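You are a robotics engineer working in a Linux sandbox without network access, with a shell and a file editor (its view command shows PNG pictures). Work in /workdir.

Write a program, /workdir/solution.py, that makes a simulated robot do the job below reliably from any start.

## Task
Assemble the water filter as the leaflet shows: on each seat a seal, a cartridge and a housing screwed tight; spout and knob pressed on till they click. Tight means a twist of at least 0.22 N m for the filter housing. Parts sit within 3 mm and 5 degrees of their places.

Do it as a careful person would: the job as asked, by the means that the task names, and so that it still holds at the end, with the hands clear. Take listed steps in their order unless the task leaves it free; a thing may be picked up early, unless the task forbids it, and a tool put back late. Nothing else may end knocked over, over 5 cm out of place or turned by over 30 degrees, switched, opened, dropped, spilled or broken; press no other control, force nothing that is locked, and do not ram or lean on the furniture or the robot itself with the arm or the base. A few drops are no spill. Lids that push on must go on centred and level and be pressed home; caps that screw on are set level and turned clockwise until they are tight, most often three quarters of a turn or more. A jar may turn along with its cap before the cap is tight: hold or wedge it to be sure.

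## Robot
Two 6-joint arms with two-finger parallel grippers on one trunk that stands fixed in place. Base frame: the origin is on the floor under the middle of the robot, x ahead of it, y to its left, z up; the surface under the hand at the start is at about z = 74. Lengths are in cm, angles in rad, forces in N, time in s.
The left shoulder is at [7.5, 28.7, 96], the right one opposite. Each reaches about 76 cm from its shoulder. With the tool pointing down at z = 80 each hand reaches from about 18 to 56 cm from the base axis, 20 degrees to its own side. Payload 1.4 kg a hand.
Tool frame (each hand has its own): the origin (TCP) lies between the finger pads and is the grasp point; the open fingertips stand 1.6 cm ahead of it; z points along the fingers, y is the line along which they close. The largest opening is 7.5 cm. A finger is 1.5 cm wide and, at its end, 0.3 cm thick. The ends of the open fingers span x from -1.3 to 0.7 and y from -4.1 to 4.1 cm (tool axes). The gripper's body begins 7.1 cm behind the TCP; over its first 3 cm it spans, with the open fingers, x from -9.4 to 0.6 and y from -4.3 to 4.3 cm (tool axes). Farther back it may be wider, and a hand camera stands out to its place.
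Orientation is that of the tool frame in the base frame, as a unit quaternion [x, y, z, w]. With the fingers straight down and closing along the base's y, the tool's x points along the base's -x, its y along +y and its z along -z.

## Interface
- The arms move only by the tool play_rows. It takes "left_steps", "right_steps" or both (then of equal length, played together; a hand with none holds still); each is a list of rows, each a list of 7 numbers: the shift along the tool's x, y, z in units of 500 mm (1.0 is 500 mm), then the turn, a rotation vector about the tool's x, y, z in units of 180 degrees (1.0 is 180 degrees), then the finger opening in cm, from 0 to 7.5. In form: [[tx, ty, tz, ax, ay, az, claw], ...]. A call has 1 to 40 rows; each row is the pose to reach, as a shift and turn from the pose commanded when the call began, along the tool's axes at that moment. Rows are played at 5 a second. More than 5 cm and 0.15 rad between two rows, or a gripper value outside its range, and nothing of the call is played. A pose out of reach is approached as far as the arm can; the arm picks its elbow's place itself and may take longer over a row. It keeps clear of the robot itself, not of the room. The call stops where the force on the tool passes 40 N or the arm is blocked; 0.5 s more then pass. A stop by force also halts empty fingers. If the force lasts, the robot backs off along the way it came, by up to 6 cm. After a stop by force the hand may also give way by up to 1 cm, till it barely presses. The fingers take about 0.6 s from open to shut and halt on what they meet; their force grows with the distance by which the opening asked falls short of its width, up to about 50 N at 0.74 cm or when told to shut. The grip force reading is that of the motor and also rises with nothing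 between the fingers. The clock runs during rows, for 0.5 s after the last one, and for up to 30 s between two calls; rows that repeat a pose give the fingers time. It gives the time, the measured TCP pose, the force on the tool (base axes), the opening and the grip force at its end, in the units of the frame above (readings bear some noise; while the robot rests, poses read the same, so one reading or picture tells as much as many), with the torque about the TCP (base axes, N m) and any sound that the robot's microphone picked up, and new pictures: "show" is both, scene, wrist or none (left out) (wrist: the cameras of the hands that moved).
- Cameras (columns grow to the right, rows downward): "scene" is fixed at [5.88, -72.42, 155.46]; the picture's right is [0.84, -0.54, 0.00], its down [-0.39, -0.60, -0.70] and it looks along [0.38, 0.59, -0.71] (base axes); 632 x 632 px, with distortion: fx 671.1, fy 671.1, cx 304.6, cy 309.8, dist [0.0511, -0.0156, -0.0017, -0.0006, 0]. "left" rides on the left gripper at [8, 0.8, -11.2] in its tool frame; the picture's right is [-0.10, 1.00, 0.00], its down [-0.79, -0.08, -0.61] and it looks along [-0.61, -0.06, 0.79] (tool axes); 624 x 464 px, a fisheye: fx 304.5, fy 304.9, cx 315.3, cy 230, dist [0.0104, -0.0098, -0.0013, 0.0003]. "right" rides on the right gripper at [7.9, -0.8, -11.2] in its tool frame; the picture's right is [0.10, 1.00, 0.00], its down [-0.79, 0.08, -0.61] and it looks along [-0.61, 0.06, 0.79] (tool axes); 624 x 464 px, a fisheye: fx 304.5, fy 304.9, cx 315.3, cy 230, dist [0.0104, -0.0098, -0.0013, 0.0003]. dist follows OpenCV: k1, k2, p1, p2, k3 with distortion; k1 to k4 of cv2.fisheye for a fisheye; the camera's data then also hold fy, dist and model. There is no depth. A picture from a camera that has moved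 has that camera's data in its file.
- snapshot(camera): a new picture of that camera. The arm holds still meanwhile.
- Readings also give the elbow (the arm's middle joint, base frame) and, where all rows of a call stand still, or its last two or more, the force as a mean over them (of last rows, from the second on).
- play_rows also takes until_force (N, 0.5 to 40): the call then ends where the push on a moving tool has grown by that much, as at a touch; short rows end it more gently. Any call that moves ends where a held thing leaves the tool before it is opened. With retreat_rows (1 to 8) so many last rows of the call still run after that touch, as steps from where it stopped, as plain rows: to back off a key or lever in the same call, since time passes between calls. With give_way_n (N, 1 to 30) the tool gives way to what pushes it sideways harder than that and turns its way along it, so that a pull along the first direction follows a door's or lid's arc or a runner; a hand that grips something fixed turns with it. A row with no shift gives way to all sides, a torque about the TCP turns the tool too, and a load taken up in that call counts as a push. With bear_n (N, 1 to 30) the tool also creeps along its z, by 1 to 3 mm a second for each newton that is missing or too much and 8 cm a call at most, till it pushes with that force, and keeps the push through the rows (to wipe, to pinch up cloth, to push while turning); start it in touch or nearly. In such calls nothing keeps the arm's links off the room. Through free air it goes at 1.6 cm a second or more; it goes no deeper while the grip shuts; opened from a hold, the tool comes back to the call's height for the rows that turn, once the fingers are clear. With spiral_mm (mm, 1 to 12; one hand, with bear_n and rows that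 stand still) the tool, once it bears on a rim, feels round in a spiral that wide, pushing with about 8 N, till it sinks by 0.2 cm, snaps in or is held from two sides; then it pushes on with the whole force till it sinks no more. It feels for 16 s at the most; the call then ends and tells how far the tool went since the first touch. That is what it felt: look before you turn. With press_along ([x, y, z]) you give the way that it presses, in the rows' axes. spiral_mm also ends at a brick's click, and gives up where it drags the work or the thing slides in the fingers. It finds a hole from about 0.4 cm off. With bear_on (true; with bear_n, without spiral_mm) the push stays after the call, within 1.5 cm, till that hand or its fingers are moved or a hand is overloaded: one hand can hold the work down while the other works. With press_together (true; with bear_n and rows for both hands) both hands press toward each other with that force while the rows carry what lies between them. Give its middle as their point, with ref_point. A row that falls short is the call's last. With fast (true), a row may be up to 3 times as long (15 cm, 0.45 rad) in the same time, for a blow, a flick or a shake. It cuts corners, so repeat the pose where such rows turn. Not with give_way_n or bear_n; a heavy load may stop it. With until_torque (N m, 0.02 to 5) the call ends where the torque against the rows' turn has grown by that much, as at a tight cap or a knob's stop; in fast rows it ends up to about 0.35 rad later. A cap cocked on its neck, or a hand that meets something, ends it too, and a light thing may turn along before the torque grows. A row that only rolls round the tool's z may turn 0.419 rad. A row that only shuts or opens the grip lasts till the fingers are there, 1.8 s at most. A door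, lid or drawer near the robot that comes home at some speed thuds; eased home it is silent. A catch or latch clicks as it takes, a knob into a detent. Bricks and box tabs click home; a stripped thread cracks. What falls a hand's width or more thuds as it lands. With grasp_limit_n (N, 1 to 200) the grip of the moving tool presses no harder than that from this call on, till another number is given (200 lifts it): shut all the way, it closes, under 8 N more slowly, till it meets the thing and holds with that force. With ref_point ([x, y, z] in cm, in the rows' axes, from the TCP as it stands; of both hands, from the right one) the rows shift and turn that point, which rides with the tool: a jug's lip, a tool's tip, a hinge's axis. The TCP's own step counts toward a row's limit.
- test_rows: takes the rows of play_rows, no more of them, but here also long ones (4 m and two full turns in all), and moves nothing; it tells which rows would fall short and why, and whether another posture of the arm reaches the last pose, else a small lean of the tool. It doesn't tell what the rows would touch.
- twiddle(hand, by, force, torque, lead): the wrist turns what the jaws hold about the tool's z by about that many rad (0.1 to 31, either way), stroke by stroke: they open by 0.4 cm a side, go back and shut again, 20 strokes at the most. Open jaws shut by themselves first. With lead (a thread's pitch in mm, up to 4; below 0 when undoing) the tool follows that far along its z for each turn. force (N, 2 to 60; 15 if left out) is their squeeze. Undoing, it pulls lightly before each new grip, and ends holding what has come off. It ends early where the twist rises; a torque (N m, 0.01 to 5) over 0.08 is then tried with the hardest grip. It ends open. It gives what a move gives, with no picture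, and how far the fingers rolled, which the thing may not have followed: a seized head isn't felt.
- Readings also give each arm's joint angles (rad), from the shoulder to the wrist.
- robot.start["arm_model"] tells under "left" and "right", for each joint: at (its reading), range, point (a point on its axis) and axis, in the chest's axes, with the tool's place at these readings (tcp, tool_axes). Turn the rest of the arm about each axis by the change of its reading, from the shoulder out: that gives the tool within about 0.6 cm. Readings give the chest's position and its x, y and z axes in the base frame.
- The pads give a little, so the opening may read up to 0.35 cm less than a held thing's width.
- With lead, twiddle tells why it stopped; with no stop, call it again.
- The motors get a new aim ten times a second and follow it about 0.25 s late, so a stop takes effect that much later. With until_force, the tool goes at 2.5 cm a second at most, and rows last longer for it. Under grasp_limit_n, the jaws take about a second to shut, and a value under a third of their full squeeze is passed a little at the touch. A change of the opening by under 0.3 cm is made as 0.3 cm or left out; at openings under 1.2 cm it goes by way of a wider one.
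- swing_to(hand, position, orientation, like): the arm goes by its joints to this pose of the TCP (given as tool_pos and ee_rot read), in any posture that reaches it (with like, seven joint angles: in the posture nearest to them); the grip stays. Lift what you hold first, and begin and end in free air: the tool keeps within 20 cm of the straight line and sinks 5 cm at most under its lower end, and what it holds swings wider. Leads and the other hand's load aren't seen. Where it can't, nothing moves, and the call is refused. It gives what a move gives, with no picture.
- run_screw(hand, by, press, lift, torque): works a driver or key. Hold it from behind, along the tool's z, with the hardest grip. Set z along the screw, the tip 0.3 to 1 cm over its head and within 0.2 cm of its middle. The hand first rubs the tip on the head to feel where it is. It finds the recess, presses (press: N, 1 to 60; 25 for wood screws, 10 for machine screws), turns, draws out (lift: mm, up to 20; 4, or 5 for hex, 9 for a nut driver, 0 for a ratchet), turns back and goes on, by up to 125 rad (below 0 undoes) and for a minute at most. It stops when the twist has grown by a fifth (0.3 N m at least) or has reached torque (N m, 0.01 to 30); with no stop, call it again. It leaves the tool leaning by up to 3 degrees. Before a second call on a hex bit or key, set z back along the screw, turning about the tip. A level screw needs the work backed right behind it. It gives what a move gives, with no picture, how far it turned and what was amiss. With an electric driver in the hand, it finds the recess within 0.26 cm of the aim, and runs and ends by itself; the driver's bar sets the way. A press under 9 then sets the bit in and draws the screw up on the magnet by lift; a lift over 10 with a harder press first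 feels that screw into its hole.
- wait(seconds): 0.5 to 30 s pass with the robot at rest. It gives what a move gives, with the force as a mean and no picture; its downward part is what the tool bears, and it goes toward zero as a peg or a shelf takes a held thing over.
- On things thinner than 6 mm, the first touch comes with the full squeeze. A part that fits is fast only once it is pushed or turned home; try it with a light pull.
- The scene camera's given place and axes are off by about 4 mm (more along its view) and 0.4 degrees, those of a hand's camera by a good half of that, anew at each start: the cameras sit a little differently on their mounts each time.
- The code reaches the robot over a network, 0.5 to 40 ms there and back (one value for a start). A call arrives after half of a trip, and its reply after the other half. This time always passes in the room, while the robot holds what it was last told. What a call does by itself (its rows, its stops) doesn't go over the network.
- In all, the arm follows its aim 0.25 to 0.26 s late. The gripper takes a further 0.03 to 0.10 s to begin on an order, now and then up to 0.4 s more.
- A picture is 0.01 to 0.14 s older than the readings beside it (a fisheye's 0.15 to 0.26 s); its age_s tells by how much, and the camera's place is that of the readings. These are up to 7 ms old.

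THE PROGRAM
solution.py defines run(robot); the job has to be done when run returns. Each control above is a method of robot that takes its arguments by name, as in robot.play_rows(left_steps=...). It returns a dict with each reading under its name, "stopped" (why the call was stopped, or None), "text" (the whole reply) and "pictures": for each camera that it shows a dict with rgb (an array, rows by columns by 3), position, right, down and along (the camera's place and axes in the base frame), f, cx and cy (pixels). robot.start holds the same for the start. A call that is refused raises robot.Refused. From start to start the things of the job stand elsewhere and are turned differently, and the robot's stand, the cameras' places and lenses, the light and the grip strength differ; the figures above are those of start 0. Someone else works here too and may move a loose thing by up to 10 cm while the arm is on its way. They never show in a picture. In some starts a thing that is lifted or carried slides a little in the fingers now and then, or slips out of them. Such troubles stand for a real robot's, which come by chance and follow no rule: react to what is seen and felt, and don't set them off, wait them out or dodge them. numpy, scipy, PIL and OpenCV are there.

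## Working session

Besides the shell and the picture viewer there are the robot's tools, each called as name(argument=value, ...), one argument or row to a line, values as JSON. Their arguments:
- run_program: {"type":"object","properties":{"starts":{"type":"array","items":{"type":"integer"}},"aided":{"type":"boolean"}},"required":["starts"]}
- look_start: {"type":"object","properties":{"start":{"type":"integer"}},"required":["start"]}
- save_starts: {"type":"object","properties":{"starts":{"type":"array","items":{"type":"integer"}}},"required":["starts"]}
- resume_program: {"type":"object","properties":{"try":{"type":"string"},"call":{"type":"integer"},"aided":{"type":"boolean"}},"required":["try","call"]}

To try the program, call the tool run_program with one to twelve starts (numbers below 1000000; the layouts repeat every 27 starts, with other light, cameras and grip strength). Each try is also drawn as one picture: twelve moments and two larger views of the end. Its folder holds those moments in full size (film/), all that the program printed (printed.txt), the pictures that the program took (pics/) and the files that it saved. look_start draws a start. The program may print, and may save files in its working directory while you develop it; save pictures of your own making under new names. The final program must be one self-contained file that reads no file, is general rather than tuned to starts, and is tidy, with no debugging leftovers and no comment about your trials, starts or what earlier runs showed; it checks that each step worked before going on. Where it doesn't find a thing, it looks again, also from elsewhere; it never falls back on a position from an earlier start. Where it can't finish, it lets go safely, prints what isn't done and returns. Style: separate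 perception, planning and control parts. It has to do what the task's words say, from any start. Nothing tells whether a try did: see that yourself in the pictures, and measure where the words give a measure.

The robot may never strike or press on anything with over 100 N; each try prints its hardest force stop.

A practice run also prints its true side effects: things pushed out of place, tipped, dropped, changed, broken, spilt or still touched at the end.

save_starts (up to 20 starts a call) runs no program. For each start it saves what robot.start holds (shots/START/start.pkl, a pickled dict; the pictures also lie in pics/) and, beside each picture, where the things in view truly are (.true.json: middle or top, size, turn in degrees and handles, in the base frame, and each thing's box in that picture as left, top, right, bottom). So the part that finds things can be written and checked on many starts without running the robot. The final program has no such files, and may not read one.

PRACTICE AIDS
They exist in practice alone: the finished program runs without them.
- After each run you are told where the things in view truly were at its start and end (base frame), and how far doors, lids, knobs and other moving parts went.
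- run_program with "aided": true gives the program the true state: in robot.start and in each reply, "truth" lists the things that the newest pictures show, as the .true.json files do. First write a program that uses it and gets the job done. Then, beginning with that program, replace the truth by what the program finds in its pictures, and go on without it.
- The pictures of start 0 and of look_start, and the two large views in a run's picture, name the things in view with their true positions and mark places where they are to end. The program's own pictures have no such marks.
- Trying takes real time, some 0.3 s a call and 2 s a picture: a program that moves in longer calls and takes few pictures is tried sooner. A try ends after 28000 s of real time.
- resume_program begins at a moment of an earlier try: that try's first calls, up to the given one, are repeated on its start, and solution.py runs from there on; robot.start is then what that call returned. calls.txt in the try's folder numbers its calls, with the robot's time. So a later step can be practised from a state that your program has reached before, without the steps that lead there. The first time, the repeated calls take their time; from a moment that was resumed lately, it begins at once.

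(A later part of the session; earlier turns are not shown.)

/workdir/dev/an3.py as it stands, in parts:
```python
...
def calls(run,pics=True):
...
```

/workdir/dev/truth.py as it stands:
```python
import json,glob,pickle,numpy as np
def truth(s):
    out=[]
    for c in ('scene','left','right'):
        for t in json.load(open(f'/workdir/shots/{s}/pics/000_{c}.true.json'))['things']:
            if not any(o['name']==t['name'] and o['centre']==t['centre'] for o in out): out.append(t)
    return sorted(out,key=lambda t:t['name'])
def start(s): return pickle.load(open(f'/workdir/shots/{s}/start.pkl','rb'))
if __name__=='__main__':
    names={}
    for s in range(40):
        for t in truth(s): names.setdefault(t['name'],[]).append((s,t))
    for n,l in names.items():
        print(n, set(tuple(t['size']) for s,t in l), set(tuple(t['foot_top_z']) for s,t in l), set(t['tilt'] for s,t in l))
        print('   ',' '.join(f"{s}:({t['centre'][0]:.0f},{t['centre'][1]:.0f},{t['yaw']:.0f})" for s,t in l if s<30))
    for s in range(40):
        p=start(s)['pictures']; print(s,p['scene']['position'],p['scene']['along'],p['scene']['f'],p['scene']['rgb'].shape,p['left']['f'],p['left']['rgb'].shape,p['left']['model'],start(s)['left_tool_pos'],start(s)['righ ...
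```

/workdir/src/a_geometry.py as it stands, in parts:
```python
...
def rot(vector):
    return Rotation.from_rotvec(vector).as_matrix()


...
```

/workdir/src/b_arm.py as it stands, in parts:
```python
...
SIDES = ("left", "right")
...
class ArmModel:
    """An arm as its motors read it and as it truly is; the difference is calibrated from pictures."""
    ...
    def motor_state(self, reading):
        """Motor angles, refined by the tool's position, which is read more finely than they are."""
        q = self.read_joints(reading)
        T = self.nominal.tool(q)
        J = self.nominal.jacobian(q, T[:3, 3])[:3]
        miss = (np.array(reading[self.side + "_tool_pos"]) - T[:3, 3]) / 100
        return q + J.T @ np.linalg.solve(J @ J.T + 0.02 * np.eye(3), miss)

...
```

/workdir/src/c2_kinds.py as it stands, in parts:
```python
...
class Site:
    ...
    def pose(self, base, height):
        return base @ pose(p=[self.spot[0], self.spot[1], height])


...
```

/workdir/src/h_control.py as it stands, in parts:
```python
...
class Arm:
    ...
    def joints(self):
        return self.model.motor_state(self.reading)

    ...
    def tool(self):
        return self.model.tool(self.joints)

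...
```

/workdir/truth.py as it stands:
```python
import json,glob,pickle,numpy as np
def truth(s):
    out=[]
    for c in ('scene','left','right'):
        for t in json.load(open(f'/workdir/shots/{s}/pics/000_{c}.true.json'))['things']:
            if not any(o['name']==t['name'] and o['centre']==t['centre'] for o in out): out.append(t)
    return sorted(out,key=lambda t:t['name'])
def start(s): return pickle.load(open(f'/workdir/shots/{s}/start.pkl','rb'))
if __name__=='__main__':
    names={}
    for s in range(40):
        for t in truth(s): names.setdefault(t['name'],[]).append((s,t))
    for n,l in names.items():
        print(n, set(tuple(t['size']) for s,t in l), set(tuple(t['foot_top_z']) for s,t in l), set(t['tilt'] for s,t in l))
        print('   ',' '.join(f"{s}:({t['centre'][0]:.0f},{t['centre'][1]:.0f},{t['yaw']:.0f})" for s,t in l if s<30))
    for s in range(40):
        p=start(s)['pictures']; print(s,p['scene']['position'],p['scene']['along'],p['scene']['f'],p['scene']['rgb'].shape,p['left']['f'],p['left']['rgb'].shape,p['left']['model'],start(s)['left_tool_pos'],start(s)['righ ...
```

View /workdir/v/a.png

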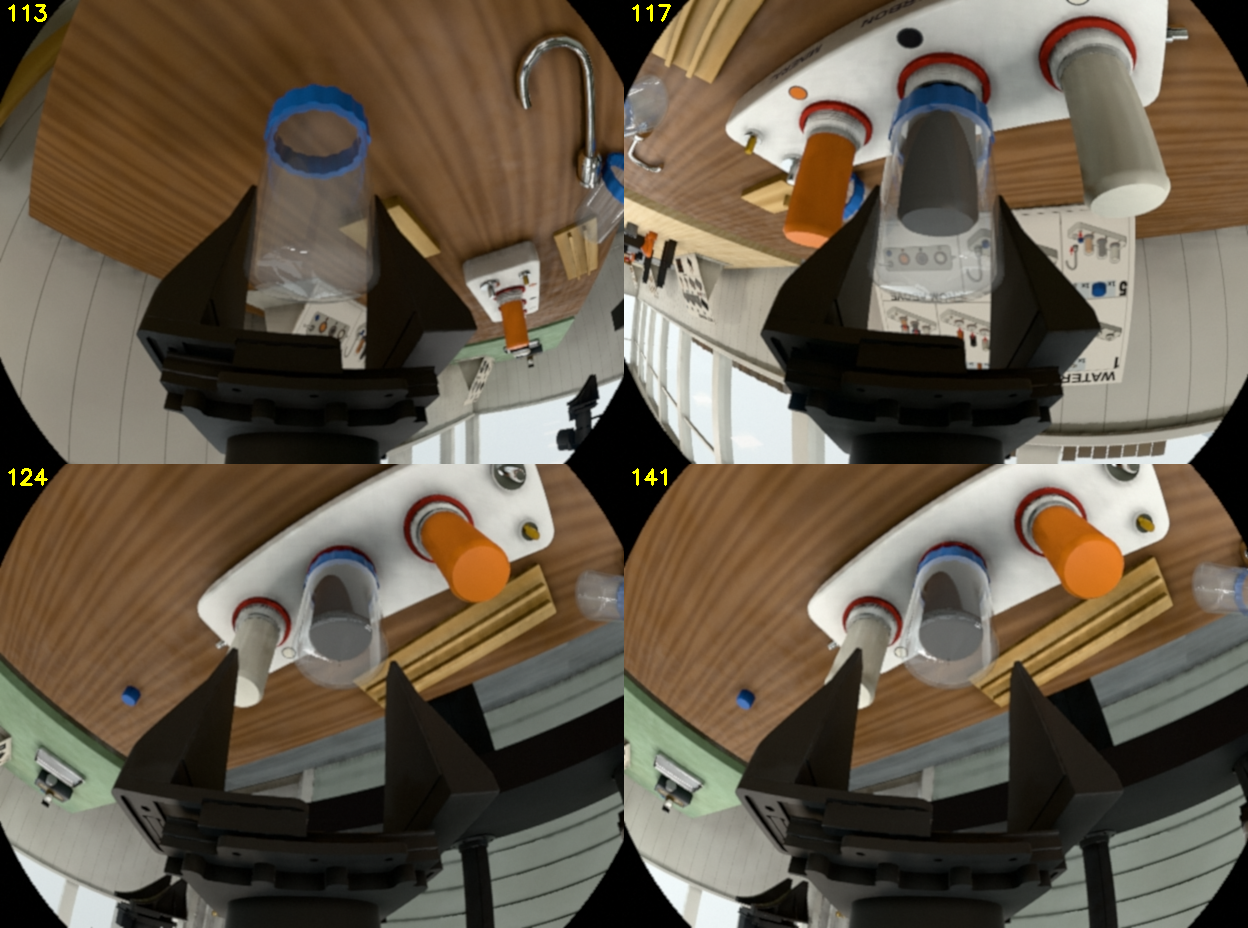

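```bash
cd /workdir; cat > dev/lag.py <<'E'
exec(open('/workdir/dev/an3.py').read())
def lags(run):
    L=calls(run);st=L[0][2];m={k:ArmModel(st,k) for k in SIDES};C={k:m[k].nominal.tool(m[k].motor_state(st)) for k in m};out=[]
    for n,(name,kw,r) in enumerate(L):
        for k in m:
            if k+'_steps' in kw:
                rows=np.array(kw[k+'_steps']);C[k]=C[k]@pose(rot(rows[-1,3:6]*np.pi),rows[-1,:3]*50);q=m[k].motor_state(r)
                if r['stopped']: C[k]=m[k].nominal.tool(q)
                qc,spare=m[k].nominal.joints(C[k]);out.append((n,k,qc,q,spare,m[k].nominal.tool(q)[:3,3]-C[k][:3,3],bool(r['pictures']),rows[-1,6]))
    return out
if __name__=='__main__' and len(sys.argv)>2:
    for n,k,qc,q,sp,dp,pic,o in lags(sys.argv[1]):
        if int(sys.argv[2])<=n<=int(sys.argv[3]): print(n,k[0],np.degrees(qc).round(),np.degrees(q-qc),'spare %.2f'%sp,dp,'P'*pic,o)
E
python3 dev/lag.py 027_start21 120 146; cat > /tmp/a.py <<'E'
exec(open('/workdir/dev/lag.py').read())
for s in (21,1,12,18):
    A=[x for x in lags('027_start%d'%s) if x[6]];E=np.degrees([x[3]-x[2] for x in A]);sp=np.array([x[4] for x in A]);dp=np.array([x[5] for x in A])
    for lo,hi in((0,1.5),(1.5,3),(3,6),(6,99)):
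        k=(sp>=lo)&(sp<hi)
        if k.any(): print(s,lo,k.sum(),np.median(E[k],0),1.48*np.median(abs(E[k]-np.median(E[k],0)),0),np.median(dp[k],0),dp[k].std(0))
E
python3 /tmp/a.py
```

```text
120 r [ 41.  43. -17. -41. -27. -73.] [-0.08 -0.32  0.31 -0.18  0.07  0.25] spare 6.69 [-0.   -0.07  0.12] P 0.0
121 r [ 41.  43. -17. -41. -27. -73.] [-0.06 -0.33  0.31 -0.18  0.07  0.25] spare 6.69 [-0.01 -0.06  0.13]  7.4
122 r [ 44.  41. -22. -32. -27. -76.] [-0.08  0.14  0.87 -0.71  0.19  0.41] spare 5.77 [-0.1  -0.12 -0.52]  7.4
123 r [ 23.  42. -31. -21.  32.  78.] [ 0.05  0.06 -0.38  0.23 -0.13  0.2 ] spare 3.99 [0.06 0.03 0.12] P 7.4
124 r [ 35.  52. -48.  -7.  13. 100.] [-0.08 -0.1  -0.58 -2.67  0.12  0.17] spare 1.59 [1.14 0.75 0.49] P 7.4
125 r [ 36.  49. -32. -17.  12.  99.] [ 0.05 -0.38  0.09 -1.41 -0.    0.38] spare 3.77 [0.5  0.42 0.29]  7.4
126 r [ 36.  49. -30. -16.  12. 100.] [-0.04 -0.13 -0.36 -3.26  0.04  0.42] spare 4.07 [1.31 0.94 0.31]  7.4
127 r [ 36.  49. -30. -16.  12. 100.] [-0.07 -0.11 -0.35 -3.25  0.03  0.47] spare 4.07 [1.32 0.92 0.29]  7.4
128 r [ 35.  51. -44.  -4.  12. 100.] [ 0.41  0.   -0.05 -4.62  0.27  0.53] spare 2.01 [1.41 1.54 0.1 ]  7.4
129 r [ 23.  42. -31. -17.  31.  78.] [ 0.06  0.18 -0.11  0.02  0.    0.02] spare 3.97 [ 0.    0.05 -0.09] P 7.4
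130 r [ 35.  52. -47.  -8.  12. 100.] [-0.03 -0.19 -0.39 -2.2  -0.17  0.01] spare 1.63 [0.94 0.56 0.45] P 7.4
131 r [ 36.  50. -32. -18.  13.  99.] [-0.06  0.1  -0.4  -0.45  0.02  0.32] spare 3.72 [0.34 0.19 0.12]  7.4
132 r [ 36.  50. -32. -18.  13.  99.] [-0.06  0.1  -0.4  -0.45  0.02  0.32] spare 3.72 [0.34 0.19 0.12]  7.4
133 r [ 35.  52. -46.  -6.  13. 100.] [ 0.18 -0.29 -0.23 -3.45  0.19 -0.1 ] spare 1.82 [1.17 1.08 0.45]  7.4
134 r [ 23.  42. -31. -18.  32.  78.] [ 0.06 -0.03 -0.29  0.22 -0.01  0.12] spare 3.93 [0.01 0.05 0.15] P 7.4
135 r [ 35.  52. -48.  -7.  12. 100.] [ 0.02  0.09 -0.21 -2.28  0.04 -0.02] spare 1.61 [0.84 0.62 0.13] P 7.4
136 r [ 36.  50. -33. -17.  13.  99.] [ 0.02  0.23 -0.61 -0.08  0.09  0.16] spare 3.62 [0.21 0.21 0.1 ]  7.4
137 r [ 36.  49. -33. -15.  13. 100.] [-0.03  0.1  -0.27 -2.33  0.09  0.28] spare 3.70 [0.91 0.67 0.07]  7.4
138 r [ 36.  49. -33. -15.  13. 100.] [ 0.03  0.12 -0.19 -2.39  0.11  0.29] spare 3.70 [0.87 0.71 0.02]  7.4
139 r [ 35.  52. -47.  -3.  12. 101.] [ 0.19 -0.34 -0.3  -6.25  0.33  0.21] spare 1.67 [2.15 1.85 0.6 ]  7.4
140 r [ 23.  42. -31. -18.  32.  78.] [ 0.04  0.18 -0.56  0.51 -0.05  0.13] spare 3.91 [-0.01  0.02  0.1 ] P 7.4
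141 r [ 35.  52. -47.  -8.  12. 100.] [ 0.19 -0.21  0.21 -1.55  0.06 -0.07] spare 1.71 [0.39 0.49 0.14] P 7.4
142 r [ 36.  50. -33. -18.  12.  99.] [ 0.02  0.16 -0.3   0.18  0.01  0.04] spare 3.56 [0.02 0.04 0.  ]  7.4
143 r [ 36.  50. -33. -18.  12.  99.] [ 0.   -0.08  0.1  -1.57  0.12  0.22] spare 3.56 [0.5  0.42 0.06]  0.0
144 r [  33.   50.  -34.  -20.   -7. -103.] [ 0.2   0.16 -0.05 -0.32 -1.8   0.39] spare 3.53 [ 0.28 -0.24 -0.16]  0.0
145 r [  33.   50.  -33.  -21.   -9. -102.] [-0.07  0.15 -0.16  0.01 -0.21  0.2 ] spare 3.57 [ 0.09 -0.08 -0.05]  0.0
146 r [  33.   50.  -33.  -21.   -9. -102.] [ 0.02  0.15 -0.15  0.26 -0.28  0.09] spare 3.57 [-0.03 -0.09 -0.07]  7.4
21 0 2 [-0.02  0.1   0.64  0.04  0.   -0.  ] [0.14 0.27 0.04 0.13 0.16 0.1 ] [-0.25  0.11 -0.49] [0.01 0.05 0.17]
21 1.5 29 [ 0.05  0.44 -0.89  0.74  0.12  0.22] [0.09 0.93 2.58 2.99 0.12 0.49] [ 0.21 -0.02 -0.  ] [0.37 0.37 0.54]
21 3 60 [ 0.02  0.33 -0.33  0.29  0.16  0.52] [0.07 0.73 1.42 0.94 0.29 0.6 ] [ 0.02 -0.01 -0.08] [0.25 0.24 0.42]
21 6 70 [-0.02  0.07  0.09 -0.02  0.07  0.26] [0.17 0.34 0.6  0.35 0.24 0.54] [-0.03 -0.03 -0.12] [0.25 0.16 0.33]
1 0 6 [ 0.22  0.48 -1.24  0.8  -0.01  0.21] [0.24 0.49 1.35 0.74 0.12 0.07] [ 0.18  0.14 -0.01] [0.1  0.15 0.3 ]
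1 1.5 26 [ 0.06  0.26  0.05  0.33 -0.16 -0.12] [0.09 0.63 0.59 0.66 0.3  0.13] [-0.07  0.02 -0.13] [0.13 0.12 0.37]
1 3 39 [ 0.07  0.16  0.01  0.22 -0.1  -0.13] [0.09 0.38 0.48 0.41 0.14 0.21] [-0.06  0.01 -0.15] [0.15 0.12 0.45]
1 6 50 [ 0.05  0.18 -0.1   0.16 -0.09 -0.11] [0.12 0.24 0.27 0.23 0.24 0.22] [-0.02  0.   -0.05] [0.12 0.11 0.24]
12 0 1 [ 0.26  0.64 -0.29  0.13  0.1   0.78] [0. 0. 0. 0. 0. 0.] [ 0.    0.35 -0.5 ] [0. 0. 0.]
12 1.5 8 [ 0.1   0.08  1.5  -0.71  0.01  0.42] [0.2  0.19 1.58 0.92 0.17 0.62] [-0.16  0.13 -0.33] [0.35 0.25 0.34]
12 3 23 [-0.05  0.37 -0.19  0.18  0.03  0.22] [0.18 0.48 1.08 0.64 0.27 0.41] [-0.02 -0.09 -0.15] [0.17 0.16 0.36]
12 6 182 [-0.12  0.21  0.11 -0.14  0.03  0.4 ] [0.23 0.55 0.44 0.39 0.32 0.62] [-0.02 -0.05 -0.13] [0.27 0.18 0.47]
18 0 4 [-0.06  0.05  0.11  0.08  0.19  0.  ] [0.12 1.12 0.46 0.49 0.26 0.13] [-0.18  0.05 -0.48] [0.08 0.05 0.47]
18 1.5 44 [-0.01  0.41 -0.25  0.4   0.06  0.03] [0.08 0.4  0.59 0.68 0.24 0.19] [-0.08  0.02 -0.23] [0.16 0.14 0.39]
18 3 52 [-0.03  0.11  0.1   0.23  0.19  0.13] [0.08 0.32 0.73 0.39 0.33 0.3 ] [-0.09 -0.03 -0.17] [0.28 0.11 0.66]
18 6 59 [-0.05  0.15  0.05  0.18  0.08  0.09] [0.08 0.31 0.38 0.38 0.36 0.23] [-0.09 -0.03 -0.11] [0.14 0.15 0.32]
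```

```bash
cd /workdir && ls && wc -l src/*.py && ls runs 2>/dev/null | tail -5
```

```text
build.sh
dev
kin0.py
mont.py
pics
runs
sec.sh
shots
show.sh
solution.py
src
start0
truth.py
v
xb.sh
   141 src/a_geometry.py
   137 src/b_arm.py
   199 src/c1_parts.py
   288 src/c2_kinds.py
   201 src/d1_vision.py
   298 src/d2_find.py
    81 src/d3_follow.py
   215 src/e_plan.py
   184 src/f_paths.py
   246 src/h_control.py
   254 src/i_skills.py
   127 src/j_task.py
  2371 total
026_start21
027_start1
027_start12
027_start18
027_start21
```

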